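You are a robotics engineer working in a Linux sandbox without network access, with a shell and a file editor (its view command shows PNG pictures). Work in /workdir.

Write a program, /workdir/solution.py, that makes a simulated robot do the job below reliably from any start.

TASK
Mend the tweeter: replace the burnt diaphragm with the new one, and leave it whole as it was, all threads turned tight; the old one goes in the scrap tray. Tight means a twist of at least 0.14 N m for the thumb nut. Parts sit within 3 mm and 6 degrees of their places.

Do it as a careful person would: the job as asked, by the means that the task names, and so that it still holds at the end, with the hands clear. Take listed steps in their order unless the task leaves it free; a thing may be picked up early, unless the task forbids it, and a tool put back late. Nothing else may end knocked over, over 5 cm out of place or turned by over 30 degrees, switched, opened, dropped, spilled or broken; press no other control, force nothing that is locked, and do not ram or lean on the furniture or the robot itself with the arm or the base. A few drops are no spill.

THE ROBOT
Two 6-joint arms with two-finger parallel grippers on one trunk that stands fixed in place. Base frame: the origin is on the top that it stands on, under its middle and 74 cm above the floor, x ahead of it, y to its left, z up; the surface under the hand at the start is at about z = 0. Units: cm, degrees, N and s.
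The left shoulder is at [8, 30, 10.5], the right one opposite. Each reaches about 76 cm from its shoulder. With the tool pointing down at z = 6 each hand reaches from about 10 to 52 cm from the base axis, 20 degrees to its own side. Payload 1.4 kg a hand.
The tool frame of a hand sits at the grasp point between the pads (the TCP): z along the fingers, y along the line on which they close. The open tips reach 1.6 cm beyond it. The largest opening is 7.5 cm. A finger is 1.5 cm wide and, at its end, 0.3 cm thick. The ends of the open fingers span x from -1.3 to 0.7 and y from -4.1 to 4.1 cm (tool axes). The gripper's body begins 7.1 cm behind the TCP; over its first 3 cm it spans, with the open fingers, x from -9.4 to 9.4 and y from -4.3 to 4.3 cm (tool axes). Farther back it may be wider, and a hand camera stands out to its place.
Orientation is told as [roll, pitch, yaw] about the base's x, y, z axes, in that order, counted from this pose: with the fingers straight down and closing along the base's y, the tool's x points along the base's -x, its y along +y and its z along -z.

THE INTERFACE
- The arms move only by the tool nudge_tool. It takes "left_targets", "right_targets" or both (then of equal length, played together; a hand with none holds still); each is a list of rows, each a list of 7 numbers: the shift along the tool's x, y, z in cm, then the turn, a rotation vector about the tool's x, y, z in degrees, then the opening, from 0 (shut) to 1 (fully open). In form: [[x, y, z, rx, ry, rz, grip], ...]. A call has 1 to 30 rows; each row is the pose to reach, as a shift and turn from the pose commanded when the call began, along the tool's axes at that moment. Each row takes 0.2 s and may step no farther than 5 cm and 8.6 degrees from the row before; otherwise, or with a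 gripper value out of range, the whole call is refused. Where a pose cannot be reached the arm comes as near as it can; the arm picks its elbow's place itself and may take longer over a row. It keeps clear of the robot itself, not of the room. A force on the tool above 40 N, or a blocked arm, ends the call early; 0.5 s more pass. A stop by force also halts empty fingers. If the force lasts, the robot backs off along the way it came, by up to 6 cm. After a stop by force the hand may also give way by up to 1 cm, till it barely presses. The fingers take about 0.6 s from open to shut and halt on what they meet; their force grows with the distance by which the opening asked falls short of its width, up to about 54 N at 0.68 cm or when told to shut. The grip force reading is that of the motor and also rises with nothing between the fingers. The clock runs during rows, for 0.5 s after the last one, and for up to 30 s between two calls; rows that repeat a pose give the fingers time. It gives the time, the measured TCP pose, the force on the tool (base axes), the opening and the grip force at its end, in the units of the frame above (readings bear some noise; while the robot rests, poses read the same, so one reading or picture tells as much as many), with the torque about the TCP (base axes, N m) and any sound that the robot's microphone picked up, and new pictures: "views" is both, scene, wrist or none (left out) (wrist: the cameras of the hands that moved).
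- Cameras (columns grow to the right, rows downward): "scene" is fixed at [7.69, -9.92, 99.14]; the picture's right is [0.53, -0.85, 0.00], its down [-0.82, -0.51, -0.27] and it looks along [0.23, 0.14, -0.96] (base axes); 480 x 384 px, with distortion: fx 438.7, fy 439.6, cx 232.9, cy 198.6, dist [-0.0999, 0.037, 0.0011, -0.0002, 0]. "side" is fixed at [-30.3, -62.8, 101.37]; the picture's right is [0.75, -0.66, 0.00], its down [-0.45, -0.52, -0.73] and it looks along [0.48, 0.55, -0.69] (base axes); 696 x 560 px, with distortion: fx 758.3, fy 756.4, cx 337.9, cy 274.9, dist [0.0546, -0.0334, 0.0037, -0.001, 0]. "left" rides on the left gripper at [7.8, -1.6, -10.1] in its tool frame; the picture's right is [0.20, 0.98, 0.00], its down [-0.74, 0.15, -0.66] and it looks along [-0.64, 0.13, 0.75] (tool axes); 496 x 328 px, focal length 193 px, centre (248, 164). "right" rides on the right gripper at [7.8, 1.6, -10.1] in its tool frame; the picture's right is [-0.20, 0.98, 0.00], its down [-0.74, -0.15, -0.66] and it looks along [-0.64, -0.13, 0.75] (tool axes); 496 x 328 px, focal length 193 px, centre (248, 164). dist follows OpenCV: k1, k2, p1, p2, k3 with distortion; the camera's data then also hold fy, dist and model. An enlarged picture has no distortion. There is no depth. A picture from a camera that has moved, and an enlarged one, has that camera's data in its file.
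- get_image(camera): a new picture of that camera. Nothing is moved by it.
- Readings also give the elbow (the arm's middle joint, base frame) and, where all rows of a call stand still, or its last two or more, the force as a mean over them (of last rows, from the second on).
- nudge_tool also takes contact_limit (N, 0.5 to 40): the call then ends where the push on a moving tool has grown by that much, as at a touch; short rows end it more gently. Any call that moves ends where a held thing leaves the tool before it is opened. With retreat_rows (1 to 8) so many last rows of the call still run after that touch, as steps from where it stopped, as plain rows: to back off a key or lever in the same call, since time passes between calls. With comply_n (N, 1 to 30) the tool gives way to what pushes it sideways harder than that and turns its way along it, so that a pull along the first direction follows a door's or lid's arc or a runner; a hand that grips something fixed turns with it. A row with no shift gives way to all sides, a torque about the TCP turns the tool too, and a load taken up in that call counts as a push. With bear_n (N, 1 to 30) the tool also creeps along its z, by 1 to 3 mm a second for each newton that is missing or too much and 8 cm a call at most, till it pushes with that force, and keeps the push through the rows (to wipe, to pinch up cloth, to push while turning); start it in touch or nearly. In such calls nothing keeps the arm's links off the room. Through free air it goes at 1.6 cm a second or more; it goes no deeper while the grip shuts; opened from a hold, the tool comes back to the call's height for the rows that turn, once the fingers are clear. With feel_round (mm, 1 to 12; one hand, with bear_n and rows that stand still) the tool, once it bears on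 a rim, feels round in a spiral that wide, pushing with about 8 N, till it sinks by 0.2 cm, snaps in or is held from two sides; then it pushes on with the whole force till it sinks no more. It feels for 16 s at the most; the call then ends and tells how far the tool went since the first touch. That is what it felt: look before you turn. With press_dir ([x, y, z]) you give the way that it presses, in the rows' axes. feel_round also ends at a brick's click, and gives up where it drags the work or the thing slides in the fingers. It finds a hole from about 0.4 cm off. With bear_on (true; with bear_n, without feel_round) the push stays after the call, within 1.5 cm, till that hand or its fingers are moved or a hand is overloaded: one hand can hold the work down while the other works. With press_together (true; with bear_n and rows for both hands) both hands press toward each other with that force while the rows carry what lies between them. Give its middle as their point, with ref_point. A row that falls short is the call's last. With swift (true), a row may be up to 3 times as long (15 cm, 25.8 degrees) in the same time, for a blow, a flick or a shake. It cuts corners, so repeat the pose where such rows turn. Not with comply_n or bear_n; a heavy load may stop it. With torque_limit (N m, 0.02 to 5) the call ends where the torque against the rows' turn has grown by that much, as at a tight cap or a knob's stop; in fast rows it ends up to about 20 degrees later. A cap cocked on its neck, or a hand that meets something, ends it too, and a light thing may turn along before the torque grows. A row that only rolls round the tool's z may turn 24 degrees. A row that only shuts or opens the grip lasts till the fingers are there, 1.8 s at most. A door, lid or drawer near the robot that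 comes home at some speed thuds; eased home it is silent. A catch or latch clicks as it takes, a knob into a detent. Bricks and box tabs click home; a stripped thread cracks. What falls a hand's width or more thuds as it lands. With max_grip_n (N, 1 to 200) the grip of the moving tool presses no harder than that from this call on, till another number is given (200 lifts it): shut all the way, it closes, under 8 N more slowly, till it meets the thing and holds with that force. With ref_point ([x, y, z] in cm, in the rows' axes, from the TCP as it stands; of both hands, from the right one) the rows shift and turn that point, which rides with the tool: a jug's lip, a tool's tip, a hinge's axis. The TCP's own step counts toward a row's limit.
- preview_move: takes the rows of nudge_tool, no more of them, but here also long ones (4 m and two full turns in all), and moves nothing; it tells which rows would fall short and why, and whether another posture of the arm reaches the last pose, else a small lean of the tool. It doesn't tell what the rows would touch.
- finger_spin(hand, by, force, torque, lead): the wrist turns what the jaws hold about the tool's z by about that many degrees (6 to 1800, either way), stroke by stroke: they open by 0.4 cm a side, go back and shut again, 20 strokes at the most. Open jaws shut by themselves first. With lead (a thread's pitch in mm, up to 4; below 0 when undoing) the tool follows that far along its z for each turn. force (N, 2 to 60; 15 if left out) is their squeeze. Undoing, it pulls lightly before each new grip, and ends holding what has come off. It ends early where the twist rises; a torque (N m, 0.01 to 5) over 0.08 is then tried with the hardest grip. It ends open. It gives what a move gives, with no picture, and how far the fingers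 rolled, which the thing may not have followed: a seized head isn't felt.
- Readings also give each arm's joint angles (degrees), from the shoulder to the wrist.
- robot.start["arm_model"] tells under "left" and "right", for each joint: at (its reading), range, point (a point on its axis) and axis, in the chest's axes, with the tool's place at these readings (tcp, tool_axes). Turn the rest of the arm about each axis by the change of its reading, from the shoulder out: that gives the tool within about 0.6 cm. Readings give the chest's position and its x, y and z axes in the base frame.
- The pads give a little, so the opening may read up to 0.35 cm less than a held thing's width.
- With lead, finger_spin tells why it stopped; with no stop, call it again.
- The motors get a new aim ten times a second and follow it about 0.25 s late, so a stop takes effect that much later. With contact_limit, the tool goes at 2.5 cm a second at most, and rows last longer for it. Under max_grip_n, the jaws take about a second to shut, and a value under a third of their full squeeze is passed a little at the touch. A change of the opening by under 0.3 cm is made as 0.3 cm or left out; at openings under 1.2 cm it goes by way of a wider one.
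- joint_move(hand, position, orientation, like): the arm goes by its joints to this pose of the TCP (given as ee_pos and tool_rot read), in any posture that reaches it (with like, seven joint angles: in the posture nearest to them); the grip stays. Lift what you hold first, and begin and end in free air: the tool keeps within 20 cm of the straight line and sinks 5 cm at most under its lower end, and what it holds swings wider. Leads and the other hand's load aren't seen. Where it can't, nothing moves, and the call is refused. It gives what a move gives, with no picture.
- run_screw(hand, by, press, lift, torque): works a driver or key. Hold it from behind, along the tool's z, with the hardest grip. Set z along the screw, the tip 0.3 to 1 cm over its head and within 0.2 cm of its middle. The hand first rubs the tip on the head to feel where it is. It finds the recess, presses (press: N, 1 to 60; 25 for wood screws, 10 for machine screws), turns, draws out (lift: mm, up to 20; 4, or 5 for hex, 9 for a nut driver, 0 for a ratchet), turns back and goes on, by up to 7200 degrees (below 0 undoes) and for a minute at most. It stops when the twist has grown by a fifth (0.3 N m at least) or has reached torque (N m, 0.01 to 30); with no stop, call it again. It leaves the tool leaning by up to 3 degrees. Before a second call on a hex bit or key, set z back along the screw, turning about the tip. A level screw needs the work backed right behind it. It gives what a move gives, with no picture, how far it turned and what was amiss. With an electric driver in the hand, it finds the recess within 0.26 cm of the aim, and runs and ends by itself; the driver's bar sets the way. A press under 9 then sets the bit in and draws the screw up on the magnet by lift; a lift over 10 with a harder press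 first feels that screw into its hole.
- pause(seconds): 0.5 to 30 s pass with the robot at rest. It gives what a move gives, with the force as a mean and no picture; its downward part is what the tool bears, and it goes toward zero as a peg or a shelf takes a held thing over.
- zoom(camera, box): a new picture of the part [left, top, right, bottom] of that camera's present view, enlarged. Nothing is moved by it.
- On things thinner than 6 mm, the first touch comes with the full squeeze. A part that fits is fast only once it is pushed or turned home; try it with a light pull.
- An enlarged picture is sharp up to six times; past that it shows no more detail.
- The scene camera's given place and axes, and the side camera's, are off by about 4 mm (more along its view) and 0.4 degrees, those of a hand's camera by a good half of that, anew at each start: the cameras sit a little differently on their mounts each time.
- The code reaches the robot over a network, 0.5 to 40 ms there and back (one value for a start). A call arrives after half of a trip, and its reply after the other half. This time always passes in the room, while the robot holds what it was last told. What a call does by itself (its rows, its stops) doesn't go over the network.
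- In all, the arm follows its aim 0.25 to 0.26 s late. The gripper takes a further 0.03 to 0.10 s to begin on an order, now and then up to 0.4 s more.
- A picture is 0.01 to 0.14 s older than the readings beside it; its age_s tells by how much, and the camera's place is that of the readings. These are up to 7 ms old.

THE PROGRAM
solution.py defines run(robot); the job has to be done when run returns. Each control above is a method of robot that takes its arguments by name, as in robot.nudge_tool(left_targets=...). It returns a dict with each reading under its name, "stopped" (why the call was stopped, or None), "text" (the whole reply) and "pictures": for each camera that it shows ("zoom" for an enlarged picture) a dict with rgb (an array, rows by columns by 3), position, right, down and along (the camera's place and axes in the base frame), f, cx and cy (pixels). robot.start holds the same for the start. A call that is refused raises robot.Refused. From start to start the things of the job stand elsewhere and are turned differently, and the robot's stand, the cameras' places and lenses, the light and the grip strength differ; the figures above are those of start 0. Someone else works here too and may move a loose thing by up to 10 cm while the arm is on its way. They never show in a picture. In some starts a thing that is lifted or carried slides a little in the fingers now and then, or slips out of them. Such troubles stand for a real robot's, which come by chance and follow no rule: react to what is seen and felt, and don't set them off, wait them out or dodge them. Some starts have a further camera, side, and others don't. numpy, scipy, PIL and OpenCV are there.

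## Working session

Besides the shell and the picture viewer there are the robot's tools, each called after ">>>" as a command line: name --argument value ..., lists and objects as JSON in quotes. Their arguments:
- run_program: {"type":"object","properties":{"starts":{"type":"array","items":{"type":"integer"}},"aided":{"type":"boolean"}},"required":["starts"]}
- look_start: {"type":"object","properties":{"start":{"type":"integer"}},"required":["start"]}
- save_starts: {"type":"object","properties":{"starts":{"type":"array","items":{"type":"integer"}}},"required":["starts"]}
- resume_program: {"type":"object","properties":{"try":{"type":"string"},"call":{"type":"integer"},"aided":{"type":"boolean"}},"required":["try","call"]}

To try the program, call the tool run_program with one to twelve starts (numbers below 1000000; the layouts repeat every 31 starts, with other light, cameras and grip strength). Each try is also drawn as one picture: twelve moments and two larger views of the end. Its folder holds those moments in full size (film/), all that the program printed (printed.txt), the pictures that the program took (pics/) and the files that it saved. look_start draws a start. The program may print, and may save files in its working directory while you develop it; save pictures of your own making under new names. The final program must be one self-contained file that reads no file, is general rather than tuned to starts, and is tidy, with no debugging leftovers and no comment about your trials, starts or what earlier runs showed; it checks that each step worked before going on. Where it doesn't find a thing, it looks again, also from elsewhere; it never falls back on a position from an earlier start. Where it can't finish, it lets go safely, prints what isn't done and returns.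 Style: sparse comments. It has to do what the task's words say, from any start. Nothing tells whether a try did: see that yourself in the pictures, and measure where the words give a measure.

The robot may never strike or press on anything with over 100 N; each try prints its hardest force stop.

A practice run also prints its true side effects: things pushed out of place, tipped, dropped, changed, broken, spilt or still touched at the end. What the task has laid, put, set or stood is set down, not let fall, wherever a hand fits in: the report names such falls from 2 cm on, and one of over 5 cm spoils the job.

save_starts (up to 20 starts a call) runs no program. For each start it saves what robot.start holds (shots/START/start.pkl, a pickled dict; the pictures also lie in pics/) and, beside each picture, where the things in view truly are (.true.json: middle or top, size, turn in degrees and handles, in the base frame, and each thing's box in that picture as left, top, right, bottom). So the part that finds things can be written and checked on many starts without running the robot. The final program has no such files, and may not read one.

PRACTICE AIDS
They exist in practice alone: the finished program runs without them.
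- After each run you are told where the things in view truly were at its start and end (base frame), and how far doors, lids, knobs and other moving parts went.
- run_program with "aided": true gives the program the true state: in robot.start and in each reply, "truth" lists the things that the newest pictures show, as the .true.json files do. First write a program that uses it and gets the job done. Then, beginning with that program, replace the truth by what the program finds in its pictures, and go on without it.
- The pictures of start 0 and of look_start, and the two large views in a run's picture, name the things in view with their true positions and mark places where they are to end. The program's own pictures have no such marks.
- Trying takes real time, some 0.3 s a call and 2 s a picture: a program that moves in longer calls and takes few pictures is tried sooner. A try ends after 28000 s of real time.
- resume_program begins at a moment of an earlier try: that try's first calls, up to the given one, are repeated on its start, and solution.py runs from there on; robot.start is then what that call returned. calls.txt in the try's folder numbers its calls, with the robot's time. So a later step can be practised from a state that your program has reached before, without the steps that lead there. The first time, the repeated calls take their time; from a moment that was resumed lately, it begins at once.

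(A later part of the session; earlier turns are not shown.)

>>> resume_program --try "050_start432" --call 336

```text
start 432: the program ran to its end; ended at 969 s after 264 calls; force stops 0; side effects: none; picture: runs/052_start432/film.png
truly, at the start (base frame, cm): new diaphragm middle [44.9, 6.9, 2.1], turned 38.0 degrees; back cover middle [37.0, -7.5, 8.5], turned -90.0 degrees; thumb nut middle [33.9, -11.5, 9.6], turned -90.0 degrees; thumb nut middle [40.8, -7.5, 9.6], turned -90.0 degrees; thumb nut middle [33.9, -3.5, 9.6], turned -90.0 degrees; scrap tray top [40.2, -29.0, 1.5], turned -93.0 degrees; scrap tray middle [40.2, -29.0, 2.4], turned -93.0 degrees; tweeter magnet middle [36.2, -7.5, 5.6], turned -90.0 degrees; brown job board middle [35.7, -7.5, 1.0], turned -90.0 degrees; tweeter leaflet middle [62.7, -10.5, 13.3], turned -90.0 degrees
truly, at the end (base frame, cm): back cover middle [37.0, -7.5, 8.5], turned -90.0 degrees; thumb nut middle [40.8, -7.5, 9.6], turned -135.0 degrees; thumb nut middle [33.9, -11.5, 10.1], turned -55.0 degrees; thumb nut middle [33.9, -3.5, 9.6], turned 179.0 degrees; burnt diaphragm middle [40.5, -29.1, 2.5], turned -88.0 degrees; scrap tray top [40.2, -29.0, 1.5], turned -93.0 degrees; scrap tray middle [40.2, -29.0, 2.4], turned -93.0 degrees
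Not done: the thumb nut 3 is not tight
```

```bash
cd /workdir && grep " R " runs/052_start432/log.txt | grep -v "patches\|checkpoint\|R screw\|R sight\|R board" | cut -c1-140 | head -60
```

```text
[349 583s] R tweeter 0.94 [35.92 -7.03 -0.02] -0.46 s003_tweeter
[366 611s] R tray 0.85 [ 40.  -28.5   1.1] 93.00 s014_tray
[371 617s] R find thumb nut 1 1.00 [ 38.01 -17.52   1.99] 2.01 s017_find
[372 617s] R exam thumb nut 1 0.94 [-0.02 -0.    0.02 -0.05  0.32 -0.05] s018_ex
[378 629s] R find thumb nut 2 1.00 [26.56 -1.33  2.12] 1.50 s021_find
[379 629s] R exam thumb nut 2 0.97 [-0.03 -0.03  0.08 -0.83 -0.16  0.02] s022_ex
[385 641s] R find thumb nut 3 0.29 [45.07 -6.84  0.77] 83.30 s025_find
[387 644s] R find thumb nut 3 0.19 [45.83 -2.5   7.95] 59.99 s026_find
[389 650s] R find thumb nut 3 0.93 [43.42 -7.1   1.86] 1.54 s027_find
[390 650s] R exam thumb nut 3 0.90 [-0.   -0.03  0.02  1.66  0.22 -0.05] s028_ex
[391 652s] R plan thumb nut 1 right 10 0.00
[394 660s] R exam thumb nut 1 1.00 [-0.05  0.09  0.04 -0.86  1.12 -0.  ] s029_ex
[396 662s] R exam thumb nut 1 0.87 [-0.01  0.06 -0.1   0.41 -1.98 -0.11] s030_ex
[399 664s] R exam thumb nut 1 0.86 [ 0.06  0.09  0.02 -0.92 -2.13  0.11] s031_ex
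[399 664s] R took thumb nut 1 [-0.03 -0.03 -0.07  0.06  0.01 -0.11]
[402 666s] R inhand thumb nut 1 0.97 [-0.07 -0.07  0.03 -0.41  0.51 -0.  ] s032_held
[405 670s] R inhand thumb nut 1 0.94 [ 0.    0.   -0.   -0.18  0.37  0.  ] s034_held
[408 672s] R inhand thumb nut 1 0.95 [-0.03 -0.01  0.02  0.13  0.24  0.  ] s036_held
[414 675s] R inhand thumb nut 1 0.96 [ 0.03  0.01  0.03 -0.25 -0.1   0.  ] s038_held
[416 676s] R above thumb nut 1 [-0.03 -0.03  0.27 -0.13  0.02 -0.29]
[419 678s] R inhand thumb nut 1 0.85 [-0.01 -0.01  0.01  0.25  0.22  0.  ] s040_held
[419 678s] R enter thumb nut 1 [-0.04  0.04 -0.36 -0.13  0.26  0.24] [-1.2 -0.8  0. ]
[422 680s] R inhand thumb nut 1 0.92 [-0.    0.   -0.02 -1.07  0.77  0.  ] s042_held
[422 680s] R seated thumb nut 1 [-0.06  0.01  0.12 -1.15  0.77  0.22]
[426 682s] R exam thumb nut 1 0.85 [-0.02  0.01  0.03  0.77 -1.12  0.01] s044_ex
[426 682s] R sits thumb nut 1 [-0.02  0.01  0.53] 0.00
[427 684s] R sweep thumb nut 1 16 -77.00 70.00
[477 794s] R exam thumb nut 1 0.92 [ 0.02 -0.04  0.05  0.79  0.76 -0.05] s048_ex
[477 794s] R sits thumb nut 1 [ 0.02 -0.04  0.05] 0.00
[478 795s] R plan thumb nut 2 right 10 7.50
[481 804s] R exam thumb nut 2 1.00 [ 0.14  0.2  -0.08 -0.32 -0.1   0.  ] s049_ex
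[483 806s] R exam thumb nut 2 0.87 [ 0.01 -0.07 -0.02  1.56 -0.59 -0.02] s050_ex
[485 807s] R exam thumb nut 2 0.86 [-0.1   0.04 -0.01 -1.04  0.62 -0.  ] s051_ex
[485 807s] R took thumb nut 2 [ 0.12  0.06  0.04  0.15 -0.24  0.1 ]
[488 810s] R inhand thumb nut 2 0.96 [ 0.19 -0.05  0.05 -1.6   0.7   0.  ] s052_held
[491 813s] R inhand thumb nut 2 0.96 [-0.   -0.   -0.    0.03 -0.23 -0.  ] s054_held
[494 815s] R inhand thumb nut 2 0.95 [-0.01 -0.02  0.01  0.06  0.2  -0.  ] s056_held
[501 819s] R inhand thumb nut 2 0.96 [-0.01 -0.01 -0.02 -0.22  0.05  0.  ] s058_held
[504 822s] R above thumb nut 2 [0.01 0.   0.21 0.07 0.06 0.16]
[507 824s] R inhand thumb nut 2 0.86 [-0.   -0.01 -0.02 -1.15  1.52 -0.01] s060_held
[507 824s] R enter thumb nut 2 [-0.02 -0.06 -0.47 -0.95  1.29  0.12] [0.7 2.2 3.1]
[510 826s] R inhand thumb nut 2 0.89 [-0.01 -0.01  0.01  0.06  0.11  0.  ] s062_held
[510 826s] R seated thumb nut 2 [-0.03 -0.07  0.13 -0.8   1.28  0.07]
[514 828s] R exam thumb nut 2 0.76 [-0.01 -0.02  0.02  3.2  -0.14 -0.18] s064_ex
[514 828s] R sits thumb nut 2 [-0.01 -0.02  0.52] 0.00
[515 830s] R sweep thumb nut 2 4 -112.00 112.00
[555 926s] R exam thumb nut 2 0.86 [ 0.03 -0.02  0.04 -0.1  -0.05  0.03] s068_ex
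[555 926s] R sits thumb nut 2 [ 0.03 -0.02  0.04] 0.00
[556 927s] R plan thumb nut 3 right 2 -30.00
[559 937s] R exam thumb nut 3 0.00 [ 1.41  0.19 -0.    0.    0.   -0.  ] s069_ex
[562 939s] R exam thumb nut 3 0.00 [ 0.64 -0.17 -0.    0.    0.   -0.  ] s071_ex
[566 941s] R exam thumb nut 3 0.00 [ 1.45  0.79 -0.   -0.    0.   -0.  ] s073_ex
[567 941s] R took thumb nut 3 [-0.   -0.01 -0.01  0.02 -0.04 -0.29]
[570 944s] R inhand thumb nut 3 0.00 [-0. -0.  0. -0. -0. -0.] s075_held
[571 944s] R inhand thumb nut 3 0.06 [ 0.81 -0.65 -0.08 -2.35  1.56  0.01] s076_held
[574 947s] R inhand thumb nut 3 0.91 [ 0.07 -0.04  0.08 -0.98  0.49 -0.01] s078_held
[577 949s] R inhand thumb nut 3 0.95 [-0.01 -0.04  0.07 -0.48  1.31  0.01] s080_held
[582 952s] R inhand thumb nut 3 0.89 [-0.01  0.    0.02 -0.48  0.58 -0.01] s082_held
[588 956s] R above thumb nut 3 [ 0.04 -0.01  0.22 -0.08 -0.01  0.23]
[591 958s] R inhand thumb nut 3 0.85 [-0.02 -0.01 -0.    0.03  0.12 -0.01] s084_held
```

```bash
cd /workdir && cat > exp/push.py <<'EOF'
_restore=restore
def restore(robot,blob):
    job=_restore(robot,blob)
    for n,p in zip(job.nuts,((43.5,-7.4),(26.7,-1.5),(38.1,-17.8))): n.lose(upright([*p,1.1]))
    return job
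_plan,_pushes,_dis=Hands.plan,Hands.pushes,Hands.dislodge
_P=[0]
def plan(self,part,goal=None): return None if _P[0]<len(FILTERS) else _plan(self,part,goal)
def pushes(self,part):
    for arm,G,way in _pushes(self,part):
        bank=np.degrees(np.arcsin(G[2,1])); poke=abs(G[:3,1]@way)<4; rad=way@(part.pose-self.tweeter)[:3,3]/5/length((part.pose-self.tweeter)[:2,3])
        if eval(FILTERS[_P[0]]): log('R hold',bank,poke,tilt_of(G),rad,part.pose[:3,3]-self.tweeter[:3,3]); yield arm,G,way
def dislodge(self,part):
    try: _dis(self,part)
    finally: _P[0]+=1
Hands.plan,Hands.pushes,Hands.dislodge=plan,pushes,dislodge
EOF
cat > exp/n.py <<'EOF'
STEPS=14
FILTERS=['abs(bank)>20 and poke','rad<-.3 and way[0]>-1.5','True']
EOF
./mk.sh exp/mid.py exp/short.py exp/push.py exp/n.py
```

```text
(no output)
```

>>> resume_program --try "050_start432" --call 336

```text
start 432: the program ran to its end; ended at 912 s after 159 calls; force stops 0; side effects: none; picture: runs/053_start432/film.png
truly, at the start (base frame, cm): new diaphragm middle [44.9, 6.9, 2.1], turned 38.0 degrees; back cover middle [37.0, -7.5, 8.5], turned -90.0 degrees; thumb nut middle [33.9, -11.5, 9.6], turned -90.0 degrees; thumb nut middle [40.8, -7.5, 9.6], turned -90.0 degrees; thumb nut middle [33.9, -3.5, 9.6], turned -90.0 degrees; scrap tray top [40.2, -29.0, 1.5], turned -93.0 degrees; scrap tray middle [40.2, -29.0, 2.4], turned -93.0 degrees; tweeter magnet middle [36.2, -7.5, 5.6], turned -90.0 degrees; brown job board middle [35.7, -7.5, 1.0], turned -90.0 degrees; tweeter leaflet middle [62.7, -10.5, 13.3], turned -90.0 degrees
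truly, at the end (base frame, cm): back cover middle [37.0, -7.5, 8.5], turned -90.0 degrees; thumb nut middle [38.2, -18.0, 1.8], turned -127.0 degrees; thumb nut middle [43.8, -7.8, 1.8], turned -85.0 degrees; thumb nut middle [19.1, -1.9, 0.7], turned 45.0 degrees; burnt diaphragm middle [40.5, -29.1, 2.5], turned -88.0 degrees; scrap tray top [40.2, -29.0, 1.5], turned -93.0 degrees; scrap tray middle [40.2, -29.0, 2.4], turned -93.0 degrees; valve carton middle [21.2, -100.8, 1.2], turned -10.0 degrees
the thumb nut 3 is nowhere to be seen
no hand could take the thumb nut 1 where it lay
no hand could take the thumb nut 1 where it lay
no hand could take the thumb nut 1 where it lay
Not done: the thumb nut 1 is not tight; the thumb nut 2 is not tight; the thumb nut 3 is not tight
```

```bash
cd /workdir && d=$(ls -d runs/*_start432 | tail -1); echo $d; grep " R " $d/log.txt | grep "hold\|push\|find\|TROUB\|plan\|CRASH\|took" | cut -c1-140 | head -40
```

```text
runs/053_start432
[369 618s] R find thumb nut 1 0.34 [44.26 -6.8   1.62] 60.72 s015_find
[376 630s] R find thumb nut 1 1.00 [26.7  -1.31  2.09] 0.64 s020_find
[385 643s] R find thumb nut 2 1.00 [ 38.12 -17.55   2.01] 0.89 s026_find
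[394 656s] R find thumb nut 3 0.29 [43.72 -7.08  1.86] 94.94 s032_find
[396 659s] R find thumb nut 3 0.33 [39.48  0.96  8.48] 159.20 s033_find
[398 662s] R find thumb nut 3 0.26 [45.04 -6.72  0.77] 83.93 s034_find
[400 666s] R find thumb nut 3 0.19 [45.94 -2.86  7.8 ] 56.42 s035_find
[408 679s] R find thumb nut 3 0.67 [42.94 -7.85  1.97] 81.65 s039_find
[414 692s] R find thumb nut 3 0.34 [ 45.66 -29.31   1.81] 67.27 s042_find
[416 695s] R find thumb nut 3 0.13 [ 45.98 -30.37   2.16] 83.34 s043_find
[422 717s] R find thumb nut 3 0.21 [29.26 -1.88  2.28] 74.56 s045_find
[424 721s] R find thumb nut 3 0.27 [36.93  0.92  1.92] 57.90 s046_find
[429 735s] R find thumb nut 3 0.10 [26.47 -1.37  1.83] 137.73 s048_find
[432 747s] R find thumb nut 3 0.28 [30.62 -0.04  2.11] 116.66 s049_find
[434 751s] R find thumb nut 3 0.00 [ 38.22 -17.51   1.94] 0.00 s050_find
[436 754s] R find thumb nut 3 0.33 [34.52 -5.48  2.82] 133.78 s051_find
[439 764s] R TROUBLE the thumb nut 3 is nowhere to be seen
[447 775s] R find thumb nut 3 0.92 [43.36 -7.16  1.98] 2.17 s057_find
[449 777s] R hold -24.79 True 136.58 1.00 [-9.24  5.72  1.27]
[449 777s] R push thumb nut 1 right [-7.84  3.68  3.03] [-4.31  2.49  0.  ]
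[456 822s] R TROUBLE no hand could take the thumb nut 1 where it lay
[463 838s] R find thumb nut 1 0.91 [23.69  1.5   1.93] 2.19 s060_find
[465 840s] R hold 0.00 False 170.00 -0.34 [-12.25   8.56   1.14]
[465 840s] R push thumb nut 1 left [-12.01  10.54   3.32] [-1.29 -4.81  0.  ]
[472 873s] R TROUBLE no hand could take the thumb nut 1 where it lay
[478 888s] R find thumb nut 1 0.99 [22.81 -3.07  2.09] 1.37 s063_find
[480 890s] R hold 0.00 False 170.00 0.88 [-13.13   3.93   1.31]
[480 890s] R push thumb nut 1 right [-11.93   2.34   3.48] [-3.52  3.52  0.  ]
[487 899s] R TROUBLE no hand could take the thumb nut 1 where it lay
[492 905s] R find thumb nut 1 1.00 [18.65 -1.6   1.25] 174.54 s066_find
```

```bash
cd /workdir && python3 - <<'EOF'
from ed import *
sub('g_hands','''def sightline(eye, point):
    return np.linspace(point, eye[:3, 3], 25)[2:]


''','')
sub('g_hands','''    def bulky(self, skip):
        return np.array([row for row in self.obstacles(skip) if row[2] > 0.35])

''','')
sub('g_hands',"np.clip(0.6 - distance(sightline(raised(G, height) @ arm.mount, middle), others), 0, 1)","np.clip(0.6 - in_sight(raised(G, height) @ arm.mount, middle, others), 0, 1)")
sub('g_hands',"distance(sightline(arm.eye, apply(before, part.pivot)), self.bulky(part)) < 0.3","in_sight(arm.eye, apply(before, part.pivot), self.bulky(part)) < 0.3")
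sub('d_move','''def placed(shape, T):''','''def in_sight(eye, point, drums):
    """How far the line from a camera to the point stays from these cylinders."""
    return distance(np.linspace(point, eye[:3, 3], 25)[2:], drums)


def placed(shape, T):''')
sub('f_bench','''    def room(self, gap,''','''    def bulky(self, skip=None):
        return np.array([row for row in self.obstacles(skip) if row[2] > 0.35])

    def room(self, gap,''')
sub('f_bench','''    def face(self, arm, point, aside=0):
        """Bring the hand's camera near this point, if it can get there."""
        room = self.room(arm.gap, arm.load)
''','''    def face(self, arm, point, aside=0, free=-np.inf):
        """Bring the hand's camera near this point, if it can get there and look this far past all other things."""
        room, drums = self.room(arm.gap, arm.load), self.bulky()
''')
sub('f_bench',"if arm.slack(T) > 4 and room(T) > 3.5:","if arm.slack(T) > 4 and room(T) > 3.5 and in_sight(T @ arm.mount, point, drums) > free:")
sub('f_bench','''            ways = product(self.nearest(point), np.roll([0, 55, -55], k + part.misses))
            if is_other(point) or not any(self.face(arm, point, aside) for arm, aside in ways):
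''','''            ways = product((1.0, -np.inf), self.nearest(point), [*np.roll([0, 55, -55], k + part.misses), 90, -90])
            if is_other(point) or not any(self.face(arm, point, aside, free) for free, arm, aside in ways):
''')
sub('f_bench','''            yield point

    def find(self, part):''','''            yield point
        if part in self.nuts:
            yield self.tweeter[:3, 3] + [7.5, 0, heights[0]]

    def find(self, part):''')
sub('f_bench','''"""Places where a lost part may lie."""''','''"""Places where a lost part may lie; the last is behind the tweeter, where the cameras see least."""''')
EOF
sed -i 's/def plan(self,part,goal=None): return None if _P\[0\]<len(FILTERS) else/def plan(self,part,goal=None): return None if _P[0]<len(FILTERS) and part.pose[0,3]>40 else/' exp/push.py
cat > exp/n.py <<'EOF'
STEPS=15
FILTERS=['abs(bank)>20 and poke','rad<-.3 and way[0]>-1.5','True']
EOF
./mk.sh exp/mid.py exp/short.py exp/push.py exp/n.py
```

```text
(no output)
```

>>> resume_program --try "050_start432" --call 336

```text
start 432: the program ran to its end; ended at 823 s after 130 calls; force stops 0; side effects: none; picture: runs/054_start432/film.png
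truly, at the start (base frame, cm): new diaphragm middle [44.9, 6.9, 2.1], turned 38.0 degrees; back cover middle [37.0, -7.5, 8.5], turned -90.0 degrees; thumb nut middle [33.9, -11.5, 9.6], turned -90.0 degrees; thumb nut middle [40.8, -7.5, 9.6], turned -90.0 degrees; thumb nut middle [33.9, -3.5, 9.6], turned -90.0 degrees; scrap tray top [40.2, -29.0, 1.5], turned -93.0 degrees; scrap tray middle [40.2, -29.0, 2.4], turned -93.0 degrees; tweeter magnet middle [36.2, -7.5, 5.6], turned -90.0 degrees; brown job board middle [35.7, -7.5, 1.0], turned -90.0 degrees; tweeter leaflet middle [62.7, -10.5, 13.3], turned -90.0 degrees
truly, at the end (base frame, cm): back cover middle [37.0, -7.5, 8.5], turned -90.0 degrees; thumb nut middle [38.2, -18.0, 1.8], turned -127.0 degrees; thumb nut middle [43.7, -15.8, 1.8], turned -26.0 degrees; thumb nut middle [26.9, -1.6, 1.8], turned -173.0 degrees; burnt diaphragm middle [40.5, -29.1, 2.5], turned -88.0 degrees; scrap tray top [40.2, -29.0, 1.5], turned -93.0 degrees; scrap tray middle [40.2, -29.0, 2.4], turned -93.0 degrees
no hand could take the thumb nut 1 where it lay
no hand could take the thumb nut 1 where it lay
no hand could take the thumb nut 1 where it lay
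the hand cannot bring the thumb nut 1 to its seat
Not done: the thumb nut 1 is not tight; the thumb nut 2 is not tight; the thumb nut 3 is not tight
```

```bash
cd /workdir && d=$(ls -d runs/*_start432 | tail -1); echo $d; grep " R " $d/log.txt | grep "hold\|push\|find\|TROUB\|plan\|CRASH\|took" | cut -c1-140 | head -40
```

```text
runs/054_start432
[369 618s] R find thumb nut 1 0.91 [43.31 -7.12  1.94] 2.44 s015_find
[373 623s] R find thumb nut 2 1.00 [26.53 -1.27  2.11] 1.40 s017_find
[377 627s] R find thumb nut 3 1.00 [ 37.98 -17.57   2.  ] 2.40 s019_find
[379 629s] R hold -24.79 True 136.58 0.71 [ 7.39 -0.1   1.11]
[379 629s] R push thumb nut 1 left [6.37 2.75 2.87] [ 3.52 -3.52  0.  ]
[388 672s] R TROUBLE no hand could take the thumb nut 1 where it lay
[395 691s] R find thumb nut 1 0.65 [43.41 -8.28  1.52] 3.43 s022_find
[397 694s] R hold 0.00 False 180.00 -0.43 [ 7.33 -1.33  0.95]
[397 694s] R push thumb nut 1 right [ 8.33 -3.12  3.15] [-1.29  4.81  0.  ]
[403 710s] R TROUBLE no hand could take the thumb nut 1 where it lay
[409 727s] R find thumb nut 1 0.61 [42.27 -5.42  1.92] 0.63 s025_find
[418 745s] R find thumb nut 1 0.75 [42.27 -5.46  1.9 ] 1.05 s030_find
[420 748s] R hold 0.00 False 180.00 0.02 [6.34 1.53 1.05]
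[420 748s] R push thumb nut 1 right [6.31 3.57 3.25] [ 1.29 -4.81  0.  ]
[429 771s] R TROUBLE no hand could take the thumb nut 1 where it lay
[434 779s] R find thumb nut 1 0.93 [ 42.73 -10.01   1.96] 1.76 s033_find
[436 780s] R plan thumb nut 1 right -4 -52.50
[449 799s] R took thumb nut 1 [-0.05  0.14  0.11 -0.22  0.02  0.28]
[453 802s] R TROUBLE the hand cannot bring the thumb nut 1 to its seat
```

```bash
cd /workdir && cat > exp/shuffle.py <<'EOF'
_R=dict(rng=None,parked=set(),faked=set())
def rng_of(job):
    if _R['rng'] is None: s=job.rig.robot.start; _R['rng']=np.random.default_rng(int(abs(sum(s['left_ee_pos'])*1000+sum(s['right_ee_pos'])*37000)))
    return _R['rng']
def free_at(job,part,place,drums,gap):
    near=np.linalg.norm(GRID-place[:2],axis=2)<part.radius+.2
    return distance(place[None],drums)>part.radius+gap and job.bare[near].mean()>.9
_spot,_fit=Hands.spot,Job.fit
def spot(self,arm):
    part=arm.load; rng=rng_of(self); middle=self.tweeter[:3,3]
    if part not in self.nuts or part.name in _R['faked']: return _spot(self,arm)
    drums=self.obstacles(); inward=turn([0,0,arm.bearing(middle)])@[-1,0,0]
    if self.cover.mounted and not self.new.mounted: drums=np.vstack([drums,*self.cover_spot(middle+8*inward)])
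    attitude=part.standing(righted(part.held),BOARD_Z)
    for _ in range(400):
        place=middle*[1,1,0]+[rng.uniform(-13,12.5),rng.uniform(-24,24),0]
        if free_at(self,part,place,drums,.6) and (distance(place[None],self.obstacles())<3.2 or place[0]>middle[0]+10.5 or rng.random()<.1):
            T,merit=self.poise(arm,moved(attitude,place))
            if merit>0: log('R rspot',part.name,place-middle,distance(place[None],self.obstacles())-1,merit); return T
    return _spot(self,arm)
def fit(self,part):
    rng=rng_of(self)
    if part.name not in _R['faked']:
        _R['faked'].add(part.name)
        for _ in range(200):
            a,d=rng.uniform(0,7),rng.uniform(1,10); T=moved(part.pose,[d*np.cos(a),d*np.sin(a),0,0,0,rng.uniform(-30,30)])
            if distance(T[None,:3,3]*[1,1,0],self.obstacles(part))>part.radius+1.5 and abs(T[0,3]-self.tweeter[0,3]+.5)<12-part.radius:
                log('R FAKE',part.name,between(part.pose,T)[[0,1,5]]); part.pose=T; break
    return _fit(self,part)
Hands.spot,Job.fit=spot,fit
_r2=run
def run(robot):
    import builtins
    P=builtins.print; out=[]
    globals()['print']=lambda *a,**k:(P(*a,**k) if 'file' in k else out.append(str(a[0])))
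    _r2(robot); P(len(out)-1,'troubles;',out[-1][:100])
EOF
./mk.sh exp/shuffle.py; export OMP_NUM_THREADS=1; python3 mock.py 0 13 2>&1 | tail -3 | cut -c1-250;  rm -f s[0-9][0-9][0-9]_*.jpg s[0-9][0-9][0-9]_*.pkl log.txt cp_s_*.pkl
```

```text
0 The tweeter is mended.;    short 0 t 406 cpu 47 l10 r10 l10 l10 l10 l10 r10 ['[ -6.45 -11.5    1.2 ]'] [['-112.00', '77.00']]
13 The tweeter is mended.;    short 0 t 380 cpu 41 l10 l15 l10 l10 l10 l10 l10 ['[-7.7 11.   1.2]'] []
```

>>> run_program --starts '[440,443,446,449,451,454,457,459,462,463,466,469]'

```text
start 440: the program ran to its end; ended at 1071 s after 647 calls; force stops 0; side effects: none; picture: runs/055_start440/film.png
truly, at the start (base frame, cm): new diaphragm middle [30.4, 2.4, 2.1], turned 92.0 degrees; back cover middle [37.0, 12.5, 8.5], turned -90.0 degrees; thumb nut middle [33.9, 8.5, 9.6], turned -90.0 degrees; thumb nut middle [40.8, 12.5, 9.6], turned -90.0 degrees; thumb nut middle [33.9, 16.5, 9.6], turned -90.0 degrees; scrap tray top [40.2, -9.0, 1.5], turned -93.0 degrees; tweeter magnet middle [36.2, 12.5, 5.6], turned -90.0 degrees; brown job board middle [35.7, 12.5, 1.0], turned -90.0 degrees; scrap tray middle [40.2, -9.0, 2.4], turned -93.0 degrees; tweeter leaflet middle [62.3, 14.9, 13.3], turned -88.0 degrees
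truly, at the end (base frame, cm): back cover middle [37.0, 12.5, 8.5], turned -91.0 degrees; thumb nut middle [33.9, 8.5, 9.6], turned 127.0 degrees; thumb nut middle [40.8, 12.5, 9.6], turned -150.0 degrees; thumb nut middle [33.9, 16.5, 9.6], turned -142.0 degrees; burnt diaphragm middle [41.0, -9.3, 2.5], turned -63.0 degrees; scrap tray top [40.2, -9.0, 1.5], turned -93.0 degrees; valve carton middle [21.2, -80.8, 1.2], turned -10.0 degrees; brown mailer left inner wall middle [9.7, -90.7, 0.2], turned to -0.0 degrees (shut 90.0, open 0.0); brown mailer left wall top middle [9.7, -93.8, 0.2], turned to -0.0 degrees (shut 90.0, open 0.0); brown mailer left lid wing middle [25.7, -99.0, 0.2], turned to 0.0 degrees (shut 90.0, open 0.0); brown mailer left outer wall middle [9.7, -97.0, 0.2], turned to -0.0 degrees (shut 90.0, open 0.0)
truly, parts that move: brown mailer left inner wall turns from 90 (shut) to 0 (open) degrees: -0 at the start, -0 to -0 on the way, -0 at the end; brown mailer left lid wing turns from 90 (shut) to 0 (open) degrees: 0 at the start, 0 to 0 on the way, 0 at the end; brown mailer left outer wall turns from 90 (shut) to 0 (open) degrees: -0 at the start, -0 to -0 on the way, -0 at the end; brown mailer left wall top turns from 90 (shut) to 0 (open) degrees: -0 at the start, -0 to -0 on the way, -0 at the end
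4 troubles; The tweeter is mended.

start 443: the program ran to its end; ended at 1105 s after 652 calls; force stops 0; side effects: none; picture: runs/055_start443/film.png
truly, at the start (base frame, cm): new diaphragm middle [25.1, 17.0, 2.1], turned -34.0 degrees; back cover middle [32.0, 2.5, 8.5], turned -90.0 degrees; thumb nut middle [28.9, -1.5, 9.6], turned -90.0 degrees; thumb nut middle [35.8, 2.5, 9.6], turned -90.0 degrees; thumb nut middle [28.9, 6.5, 9.6], turned -90.0 degrees; scrap tray top [35.2, -19.0, 1.5], turned -93.0 degrees; scrap tray middle [35.2, -19.0, 2.4], turned -93.0 degrees; tweeter magnet middle [31.2, 2.5, 5.6], turned -90.0 degrees; brown job board middle [30.7, 2.5, 1.0], turned -90.0 degrees; tweeter leaflet middle [57.0, -0.3, 13.3], turned -88.0 degrees
truly, at the end (base frame, cm): back cover middle [32.0, 2.6, 8.5], turned -90.0 degrees; thumb nut middle [28.9, -1.4, 9.6], turned -175.0 degrees; thumb nut middle [35.8, 2.5, 9.6], turned -87.0 degrees; thumb nut middle [28.9, 6.5, 9.6], turned -91.0 degrees; burnt diaphragm middle [35.4, -18.8, 2.5], turned -72.0 degrees; scrap tray top [35.2, -19.0, 1.5], turned -93.0 degrees; valve carton middle [16.2, -90.8, 1.2], turned -10.0 degrees; scrap tray middle [35.2, -19.0, 2.4], turned -93.0 degrees
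3 troubles; The tweeter is mended.

start 446: the program ran to its end; ended at 1138 s after 686 calls; force stops 0; side effects: none; picture: runs/055_start446/film.png
truly, at the start (base frame, cm): new diaphragm middle [41.1, 25.9, 2.1], turned 41.0 degrees; back cover middle [32.0, 7.5, 8.5], turned -90.0 degrees; thumb nut middle [28.9, 3.5, 9.6], turned -90.0 degrees; thumb nut middle [35.8, 7.5, 9.6], turned -90.0 degrees; thumb nut middle [28.9, 11.5, 9.6], turned -90.0 degrees; scrap tray top [35.2, -14.0, 1.5], turned -93.0 degrees; scrap tray middle [35.2, -14.0, 2.4], turned -93.0 degrees; tweeter magnet middle [31.2, 7.5, 5.6], turned -90.0 degrees; tweeter leaflet middle [56.9, 10.3, 13.3], turned -90.0 degrees; brown job board middle [30.7, 7.5, 1.0], turned -90.0 degrees
truly, at the end (base frame, cm): new diaphragm middle [31.3, 7.6, 7.1], turned -17.0 degrees; back cover middle [32.0, 7.5, 8.5], turned -91.0 degrees; thumb nut middle [28.9, 3.5, 9.6], turned 172.0 degrees; thumb nut middle [35.8, 7.5, 9.6], turned 83.0 degrees; thumb nut middle [28.9, 11.5, 9.6], turned -109.0 degrees; burnt diaphragm middle [35.7, -14.0, 2.5], turned -72.0 degrees; scrap tray top [35.2, -14.0, 1.5], turned -93.0 degrees; valve carton middle [16.2, -85.8, 1.2], turned -10.0 degrees
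5 troubles; The tweeter is mended.

start 449: the program ran to its end; ended at 1096 s after 664 calls; force stops 0; side effects: none; picture: runs/055_start449/film.png
truly, at the start (base frame, cm): new diaphragm middle [24.3, 13.2, 2.1], turned 179.0 degrees; back cover middle [37.0, 7.5, 8.5], turned -90.0 degrees; thumb nut middle [33.9, 3.5, 9.6], turned -90.0 degrees; thumb nut middle [40.8, 7.5, 9.6], turned -90.0 degrees; thumb nut middle [33.9, 11.5, 9.6], turned -90.0 degrees; scrap tray top [40.2, -14.0, 1.5], turned -93.0 degrees; scrap tray middle [40.2, -14.0, 2.4], turned -93.0 degrees; tweeter magnet middle [36.2, 7.5, 5.6], turned -90.0 degrees; brown job board middle [35.7, 7.5, 1.0], turned -90.0 degrees; tweeter leaflet middle [61.3, 5.2, 13.3], turned -90.0 degrees
truly, at the end (base frame, cm): back cover middle [37.0, 7.5, 8.5], turned -90.0 degrees; thumb nut middle [33.9, 3.5, 9.6], turned -113.0 degrees; thumb nut middle [40.8, 7.5, 9.6], turned -55.0 degrees; thumb nut middle [33.9, 11.5, 9.6], turned 69.0 degrees; burnt diaphragm middle [41.0, -14.2, 2.5], turned -60.0 degrees; scrap tray top [40.2, -14.0, 1.5], turned -93.0 degrees; valve carton middle [21.2, -85.8, 1.2], turned -10.0 degrees; brown mailer left inner wall middle [9.7, -95.7, 0.2], turned to -0.0 degrees (shut 90.0, open 0.0)
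truly, parts that move: brown mailer left inner wall turns from 90 (shut) to 0 (open) degrees: -0 at the start, -0 to -0 on the way, -0 at the end
3 troubles; The tweeter is mended.

start 451: the program ran to its end; ended at 1078 s after 631 calls; force stops 0; side effects: none; picture: runs/055_start451/film.png
truly, at the start (base frame, cm): new diaphragm middle [34.8, 15.2, 2.1], turned 98.0 degrees; back cover middle [32.0, 2.5, 8.5], turned -90.0 degrees; thumb nut middle [28.9, -1.5, 9.6], turned -90.0 degrees; thumb nut middle [35.8, 2.5, 9.6], turned -90.0 degrees; thumb nut middle [28.9, 6.5, 9.6], turned -90.0 degrees; scrap tray top [35.2, -19.0, 1.5], turned -93.0 degrees; scrap tray middle [35.2, -19.0, 2.4], turned -93.0 degrees; tweeter magnet middle [31.2, 2.5, 5.6], turned -90.0 degrees; brown job board middle [30.7, 2.5, 1.0], turned -90.0 degrees; tweeter leaflet middle [56.0, 2.5, 13.3], turned -90.0 degrees
truly, at the end (base frame, cm): new diaphragm middle [31.3, 2.6, 7.1], turned 107.0 degrees; back cover middle [32.1, 2.5, 8.5], turned -91.0 degrees; thumb nut middle [28.9, -1.5, 9.6], turned -10.0 degrees; thumb nut middle [35.8, 2.5, 9.6], turned 161.0 degrees; thumb nut middle [28.9, 6.5, 9.6], turned -151.0 degrees; burnt diaphragm middle [35.6, -18.7, 2.5], turned -77.0 degrees; scrap tray top [35.2, -19.0, 1.5], turned -93.0 degrees; valve carton middle [16.2, -90.8, 1.2], turned -10.0 degrees; scrap tray middle [35.2, -19.0, 2.4], turned -93.0 degrees
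3 troubles; The tweeter is mended.

start 454: the program ran to its end; ended at 1099 s after 375 calls; force stops 0; side effects: none; picture: runs/055_start454/film.png
truly, at the start (base frame, cm): new diaphragm middle [25.2, 13.0, 2.1], turned 54.0 degrees; back cover middle [37.0, 7.5, 8.5], turned -90.0 degrees; thumb nut middle [33.9, 3.5, 9.6], turned -90.0 degrees; thumb nut middle [40.8, 7.5, 9.6], turned -90.0 degrees; thumb nut middle [33.9, 11.5, 9.6], turned -90.0 degrees; scrap tray top [40.2, -14.0, 1.5], turned -93.0 degrees; scrap tray middle [40.2, -14.0, 2.4], turned -93.0 degrees; tweeter magnet middle [36.2, 7.5, 5.6], turned -90.0 degrees; brown job board middle [35.7, 7.5, 1.0], turned -90.0 degrees; tweeter leaflet middle [61.8, 4.5, 13.3], turned -91.0 degrees
truly, at the end (base frame, cm): back cover middle [37.0, 7.5, 8.5], turned -90.0 degrees; thumb nut middle [48.1, 30.1, 1.8], turned 134.0 degrees; thumb nut middle [35.3, -5.9, 1.8], turned -167.0 degrees; thumb nut middle [31.3, -11.4, 1.8], turned 179.0 degrees; burnt diaphragm middle [41.1, -14.1, 2.5], turned -60.0 degrees; scrap tray top [40.2, -14.0, 1.5], turned -93.0 degrees; valve carton middle [21.2, -85.8, 1.2], turned -10.0 degrees; brown mailer left inner wall middle [9.7, -95.7, 0.2], turned to -0.0 degrees (shut 90.0, open 0.0)
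truly, parts that move: brown mailer left inner wall turns from 90 (shut) to 0 (open) degrees: -0 at the start, -0 to -0 on the way, -0 at the end
21 troubles; Not done: the thumb nut 1 is not tight; the thumb nut 2 is not tight; the thumb nut 3 is not tight

start 457: the program ran to its end; ended at 853 s after 485 calls; force stops 0; side effects: none; picture: runs/055_start457/film.png
truly, at the start (base frame, cm): new diaphragm middle [24.9, 7.3, 2.1], turned -138.0 degrees; back cover middle [37.0, 7.5, 8.5], turned -90.0 degrees; thumb nut middle [33.9, 3.5, 9.6], turned -90.0 degrees; thumb nut middle [40.8, 7.5, 9.6], turned -90.0 degrees; thumb nut middle [33.9, 11.5, 9.6], turned -90.0 degrees; scrap tray top [40.2, -14.0, 1.5], turned -93.0 degrees; scrap tray middle [40.2, -14.0, 2.4], turned -93.0 degrees; tweeter magnet middle [36.2, 7.5, 5.6], turned -90.0 degrees; brown job board middle [35.7, 7.5, 1.0], turned -90.0 degrees; tweeter leaflet middle [61.9, 7.5, 13.3], turned -91.0 degrees
truly, at the end (base frame, cm): new diaphragm middle [24.9, 7.3, 2.1], turned -138.0 degrees; back cover middle [29.3, 17.6, 2.9], turned -82.0 degrees; thumb nut middle [46.8, 4.7, 1.8], turned -46.0 degrees; thumb nut middle [27.9, -2.9, 1.8], turned -68.0 degrees; thumb nut middle [46.9, 31.5, 1.8], turned 68.0 degrees; burnt diaphragm middle [40.9, -14.2, 2.5], turned -124.0 degrees; scrap tray top [40.2, -14.0, 1.5], turned -93.0 degrees; valve carton middle [21.2, -85.8, 1.2], turned -10.0 degrees; brown mailer left inner wall middle [9.7, -95.7, 0.2], turned to -0.0 degrees (shut 90.0, open 0.0)
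truly, parts that move: brown mailer left inner wall turns from 90 (shut) to 0 (open) degrees: -0 at the start, -0 to -0 on the way, -0 at the end
21 troubles; Not done: the new diaphragm is not in place; the back cover is not in place; the thumb nut 1 is not

start 459: the program ran to its end; ended at 1159 s after 732 calls; force stops 0; side effects: none; picture: runs/055_start459/film.png
truly, at the start (base frame, cm): new diaphragm middle [37.6, 20.9, 2.1], turned -74.0 degrees; back cover middle [37.0, 7.5, 8.5], turned -90.0 degrees; thumb nut middle [33.9, 3.5, 9.6], turned -90.0 degrees; thumb nut middle [40.8, 7.5, 9.6], turned -90.0 degrees; thumb nut middle [33.9, 11.5, 9.6], turned -90.0 degrees; scrap tray top [40.2, -14.0, 1.5], turned -93.0 degrees; scrap tray middle [40.2, -14.0, 2.4], turned -93.0 degrees; tweeter magnet middle [36.2, 7.5, 5.6], turned -90.0 degrees; brown job board middle [35.7, 7.5, 1.0], turned -90.0 degrees; tweeter leaflet middle [62.0, 6.3, 13.3], turned -93.0 degrees
truly, at the end (base frame, cm): back cover middle [37.1, 7.5, 8.5], turned -90.0 degrees; thumb nut middle [40.8, 25.6, 1.8], turned -46.0 degrees; thumb nut middle [40.8, 7.5, 9.6], turned -171.0 degrees; thumb nut middle [33.9, 11.5, 9.6], turned -157.0 degrees; burnt diaphragm middle [41.2, -14.2, 2.5], turned -68.0 degrees; scrap tray top [40.2, -14.0, 1.5], turned -93.0 degrees; valve carton middle [21.2, -85.8, 1.2], turned -10.0 degrees; brown mailer left inner wall middle [9.7, -95.7, 0.2], turned to -0.0 degrees (shut 90.0, open 0.0)
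truly, parts that move: brown mailer left inner wall turns from 90 (shut) to 0 (open) degrees: -0 at the start, -0 to -0 on the way, -0 at the end
21 troubles; Not done: the thumb nut 3 is not tight

start 462: the program ran to its end; ended at 1077 s after 622 calls; force stops 0; side effects: none; picture: runs/055_start462/film.png
truly, at the start (base frame, cm): new diaphragm middle [32.3, 11.1, 2.1], turned 95.0 degrees; back cover middle [32.0, -2.5, 8.5], turned -90.0 degrees; thumb nut middle [28.9, -6.5, 9.6], turned -90.0 degrees; thumb nut middle [35.8, -2.5, 9.6], turned -90.0 degrees; thumb nut middle [28.9, 1.5, 9.6], turned -90.0 degrees; scrap tray top [35.2, -24.0, 1.5], turned -93.0 degrees; scrap tray middle [35.2, -24.0, 2.4], turned -93.0 degrees; tweeter magnet middle [31.2, -2.5, 5.6], turned -90.0 degrees; brown job board middle [30.7, -2.5, 1.0], turned -90.0 degrees; tweeter leaflet middle [56.7, -2.6, 13.3], turned -92.0 degrees
truly, at the end (base frame, cm): new diaphragm middle [31.2, -2.4, 7.1], turned 131.0 degrees; back cover middle [32.0, -2.5, 8.5], turned -91.0 degrees; thumb nut middle [28.9, -6.5, 9.6], turned -161.0 degrees; thumb nut middle [35.8, -2.5, 9.6], turned 85.0 degrees; thumb nut middle [28.9, 1.5, 9.6], turned -94.0 degrees; burnt diaphragm middle [35.6, -23.9, 2.5], turned -88.0 degrees; scrap tray top [35.2, -24.0, 1.5], turned -93.0 degrees; scrap tray middle [35.2, -24.0, 2.4], turned -93.0 degrees; valve carton middle [16.2, -95.8, 1.2], turned -10.0 degrees
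2 troubles; The tweeter is mended.

start 463: the program ran to its end; ended at 1137 s after 663 calls; force stops 0; side effects: none; picture: runs/055_start463/film.png
truly, at the start (base frame, cm): new diaphragm middle [44.9, 6.9, 2.1], turned 38.0 degrees; back cover middle [37.0, -7.5, 8.5], turned -90.0 degrees; thumb nut middle [33.9, -11.5, 9.6], turned -90.0 degrees; thumb nut middle [40.8, -7.5, 9.6], turned -90.0 degrees; thumb nut middle [33.9, -3.5, 9.6], turned -90.0 degrees; scrap tray top [40.2, -29.0, 1.5], turned -93.0 degrees; scrap tray middle [40.2, -29.0, 2.4], turned -93.0 degrees; tweeter magnet middle [36.2, -7.5, 5.6], turned -90.0 degrees; brown job board middle [35.7, -7.5, 1.0], turned -90.0 degrees; tweeter leaflet middle [62.7, -10.5, 13.3], turned -90.0 degrees
truly, at the end (base frame, cm): new diaphragm middle [36.3, -7.6, 7.1], turned 17.0 degrees; back cover middle [37.0, -7.5, 8.5], turned -91.0 degrees; thumb nut middle [33.9, -11.5, 9.6], turned -84.0 degrees; thumb nut middle [40.8, -7.5, 9.6], turned -40.0 degrees; thumb nut middle [33.9, -3.5, 9.6], turned -24.0 degrees; burnt diaphragm middle [40.6, -29.1, 2.5], turned -88.0 degrees; scrap tray top [40.2, -29.0, 1.5], turned -93.0 degrees; scrap tray middle [40.2, -29.0, 2.4], turned -93.0 degrees
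2 troubles; The tweeter is mended.

start 466: the program ran to its end; ended at 1120 s after 681 calls; force stops 0; side effects: none; picture: runs/055_start466/film.png
truly, at the start (base frame, cm): new diaphragm middle [30.5, 17.6, 2.1], turned 124.0 degrees; back cover middle [32.0, 2.5, 8.5], turned -90.0 degrees; thumb nut middle [28.9, -1.5, 9.6], turned -90.0 degrees; thumb nut middle [35.8, 2.5, 9.6], turned -90.0 degrees; thumb nut middle [28.9, 6.5, 9.6], turned -90.0 degrees; scrap tray top [35.2, -19.0, 1.5], turned -93.0 degrees; scrap tray middle [35.2, -19.0, 2.4], turned -93.0 degrees; tweeter leaflet middle [56.8, 5.6, 13.3], turned -89.0 degrees; tweeter magnet middle [31.2, 2.5, 5.6], turned -90.0 degrees; brown job board middle [30.7, 2.5, 1.0], turned -90.0 degrees
truly, at the end (base frame, cm): new diaphragm middle [31.2, 2.6, 7.1], turned 148.0 degrees; back cover middle [32.0, 2.5, 8.5], turned -91.0 degrees; thumb nut middle [28.9, -1.5, 9.6], turned 172.0 degrees; thumb nut middle [35.8, 2.5, 9.6], turned -10.0 degrees; thumb nut middle [28.9, 6.5, 9.6], turned -85.0 degrees; burnt diaphragm middle [35.6, -19.1, 2.5], turned -77.0 degrees; scrap tray top [35.2, -19.0, 1.5], turned -93.0 degrees; valve carton middle [16.2, -90.8, 1.2], turned -10.0 degrees; scrap tray middle [35.2, -19.0, 2.4], turned -93.0 degrees
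3 troubles; The tweeter is mended.

start 469: the program ran to its end; ended at 1164 s after 704 calls; force stops 0; side effects: none; picture: runs/055_start469/film.png
truly, at the start (base frame, cm): new diaphragm middle [34.2, 13.9, 2.1], turned -29.0 degrees; back cover middle [37.0, -7.5, 8.5], turned -90.0 degrees; thumb nut middle [33.9, -11.5, 9.6], turned -90.0 degrees; thumb nut middle [40.8, -7.5, 9.6], turned -90.0 degrees; thumb nut middle [33.9, -3.5, 9.6], turned -90.0 degrees; scrap tray top [40.2, -29.0, 1.5], turned -93.0 degrees; scrap tray middle [40.2, -29.0, 2.4], turned -93.0 degrees; tweeter magnet middle [36.2, -7.5, 5.6], turned -90.0 degrees; brown job board middle [35.7, -7.5, 1.0], turned -90.0 degrees; tweeter leaflet middle [62.1, -6.6, 13.3], turned -88.0 degrees
truly, at the end (base frame, cm): back cover middle [37.0, -7.5, 8.5], turned -90.0 degrees; thumb nut middle [33.9, -11.5, 9.6], turned -79.0 degrees; thumb nut middle [40.8, -7.5, 9.6], turned -116.0 degrees; thumb nut middle [33.9, -3.5, 9.6], turned -6.0 degrees; burnt diaphragm middle [40.6, -29.2, 2.5], turned -89.0 degrees; scrap tray top [40.2, -29.0, 1.5], turned -93.0 degrees; scrap tray middle [40.2, -29.0, 2.4], turned -93.0 degrees
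4 troubles; The tweeter is mended.
```

```bash
cd /workdir; for s in 454 457 459; do echo == $s; grep " R " runs/055_start$s/log.txt | grep "rspot\|R spot\|FAKE\|push\|find\|TROUB\|plan\|CRASH\|took" | sed 's/thumb //; s/  */ /g' | cut -c1-100 | awk '/FAKE/{f=1} /spot/||f' | head -26; done
```

```text
== 454
[70 136s] R rspot nut 2 [ -5.03 -19.16 0. ] 3.20 5.52
[118 241s] R rspot nut 3 [11.75 22.84 0. ] 18.81 4.45
[181 368s] R rspot nut 1 [ -0.85 -13.58 0. ] 0.96 3.94
[201 396s] R spot back cover [-2.89 13.19 1.2 ] 0.00 6.85 0
[234 444s] R FAKE new diaphragm [ 2.17 0.68 -1.55]
[234 444s] R plan new diaphragm left 15 22.50
[237 455s] R plan new diaphragm left 15 -7.50
[245 470s] R took new diaphragm [ 0.01 -0.02 -0.15 -0.05 0.02 -0.13]
[279 495s] R FAKE back cover [ 3.86 3.27 -26.76]
[279 495s] R plan back cover left 10 0.00
[282 504s] R TROUBLE the back cover is not where it was
[286 509s] R find back cover 0.31 [35.26 21.73 3.75] 70.70 s072_find
[294 525s] R find back cover 0.98 [33.57 19.85 3.18] 0.52 s077_find
[296 529s] R plan back cover left 10 60.00
[304 540s] R took back cover [ 0.05 0.15 -0.11 -0.15 0.11 0.05]
[336 564s] R FAKE nut 1 [ 7.14 6.22 27.61]
[336 564s] R plan nut 1 left 10 22.50
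[339 574s] R TROUBLE the nut 1 is not where it was
[345 589s] R find nut 1 0.00 [44.11 3.29 1.94] 58.00 s096_find
[352 603s] R find nut 1 0.74 [35.64 -8.17 -2.71] 92.21 s101_find
[355 606s] R TROUBLE no hand could take the nut 1 where it lay
[357 633s] R TROUBLE no hand could take the nut 1 where it lay
[358 658s] R TROUBLE no hand could take the nut 1 where it lay
[359 684s] R TROUBLE no hand could take the nut 1 where it lay
[360 709s] R TROUBLE no hand could take the nut 1 where it lay
[361 735s] R TROUBLE no hand could take the nut 1 where it lay
== 457
[74 140s] R rspot nut 2 [10.91 23.77 0. ] 19.28 5.60
[134 261s] R rspot nut 3 [10.68 -2.91 0. ] 4.19 4.35
[200 394s] R rspot nut 1 [ 4.86 19.91 0. ] 5.17 6.86
[202 399s] R rspot nut 1 [11.47 20.97 0. ] 0.85 4.77
[204 403s] R rspot nut 1 [ -8.35 -10.44 0. ] 6.49 6.86
[225 434s] R spot back cover [-7.51 10.01 1.2 ] 0.00 6.85 0
[258 490s] R FAKE new diaphragm [ 1.91 -4.28 5.53]
[258 490s] R plan new diaphragm right 25 -7.50
[261 501s] R TROUBLE the new diaphragm is not where it was
[267 517s] R find new diaphragm 1.00 [25.02 8.63 2.68] 42.60 s057_find
[269 520s] R push new diaphragm right [-7.95 2.39 2.1 ] [-5.95 -3.44 0. ]
[278 550s] R TROUBLE the hand is blocked
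[281 553s] R push new diaphragm right [-7.95 2.39 2.1 ] [-5.95 -3.44 0. ]
[288 565s] R TROUBLE the hand is blocked
[291 568s] R push new diaphragm right [-7.95 2.39 2.1 ] [-5.95 -3.44 0. ]
[298 579s] R TROUBLE the hand is blocked
[301 583s] R push new diaphragm right [-7.95 2.39 2.1 ] [-5.95 -3.44 0. ]
[309 595s] R TROUBLE the hand is blocked
[312 598s] R push new diaphragm right [-7.95 2.39 2.1 ] [-5.95 -3.44 0. ]
[320 610s] R TROUBLE the hand is blocked
[323 614s] R push new diaphragm right [-7.95 2.39 2.1 ] [-5.95 -3.44 0. ]
[331 626s] R TROUBLE the hand is blocked
[334 629s] R push new diaphragm right [-7.95 2.39 2.1 ] [-5.95 -3.44 0. ]
[342 641s] R TROUBLE the hand is blocked
[345 645s] R push new diaphragm right [-7.95 2.39 2.1 ] [-5.95 -3.44 0. ]
[352 656s] R TROUBLE the hand is blocked
== 459
[69 133s] R rspot nut 2 [10.93 -5.48 0. ] 5.35 5.03
[115 240s] R rspot nut 3 [ 4.36 18.27 0. ] 1.84 5.93
[172 356s] R rspot nut 1 [12.33 -0.28 0. ] 3.36 4.16
[193 385s] R spot back cover [-8.47 9.47 1.2 ] 0.00 6.85 0
[225 431s] R FAKE new diaphragm [-1.57 7.82 17.13]
[225 431s] R plan new diaphragm left 10 0.00
[228 441s] R TROUBLE the new diaphragm is not where it was
[232 446s] R find new diaphragm 0.27 [36.9 24.02 1.91] 51.55 s055_find
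[239 457s] R find new diaphragm 1.00 [36.92 21.33 2.41] 0.59 s060_find
[241 458s] R plan new diaphragm left 10 52.50
[250 470s] R took new diaphragm [ 0.02 0.07 -0.07 0.01 -0.09 0.06]
[280 493s] R FAKE back cover [4.39 5.5 3.12]
[280 493s] R plan back cover left 10 -7.50
[283 502s] R TROUBLE the back cover is not where it was
[287 507s] R find back cover 0.55 [27.65 18.09 2.83] 47.99 s079_find
[294 524s] R find back cover 1.00 [27.5 17.31 3.34] 0.93 s084_find
[296 528s] R plan back cover left 10 60.00
[304 540s] R took back cover [ 0.06 0.02 0. -0.16 -0.2 0.05]
[337 563s] R FAKE nut 1 [-6.01 6.33 1.56]
[337 563s] R plan nut 1 left 25 -90.00
[340 575s] R TROUBLE the nut 1 is not where it was
[344 579s] R find nut 1 0.09 [40.87 8.92 2.1 ] 60.57 s103_find
[351 592s] R find nut 1 0.98 [47.97 7.43 2.04] 1.87 s108_find
[353 593s] R plan nut 1 left 20 82.50
[364 606s] R took nut 1 [ 0.09 0.02 0.08 -0.12 -0.28 -0.14]
[445 737s] R FAKE nut 2 [-2.41 -2.68 27.41]
```

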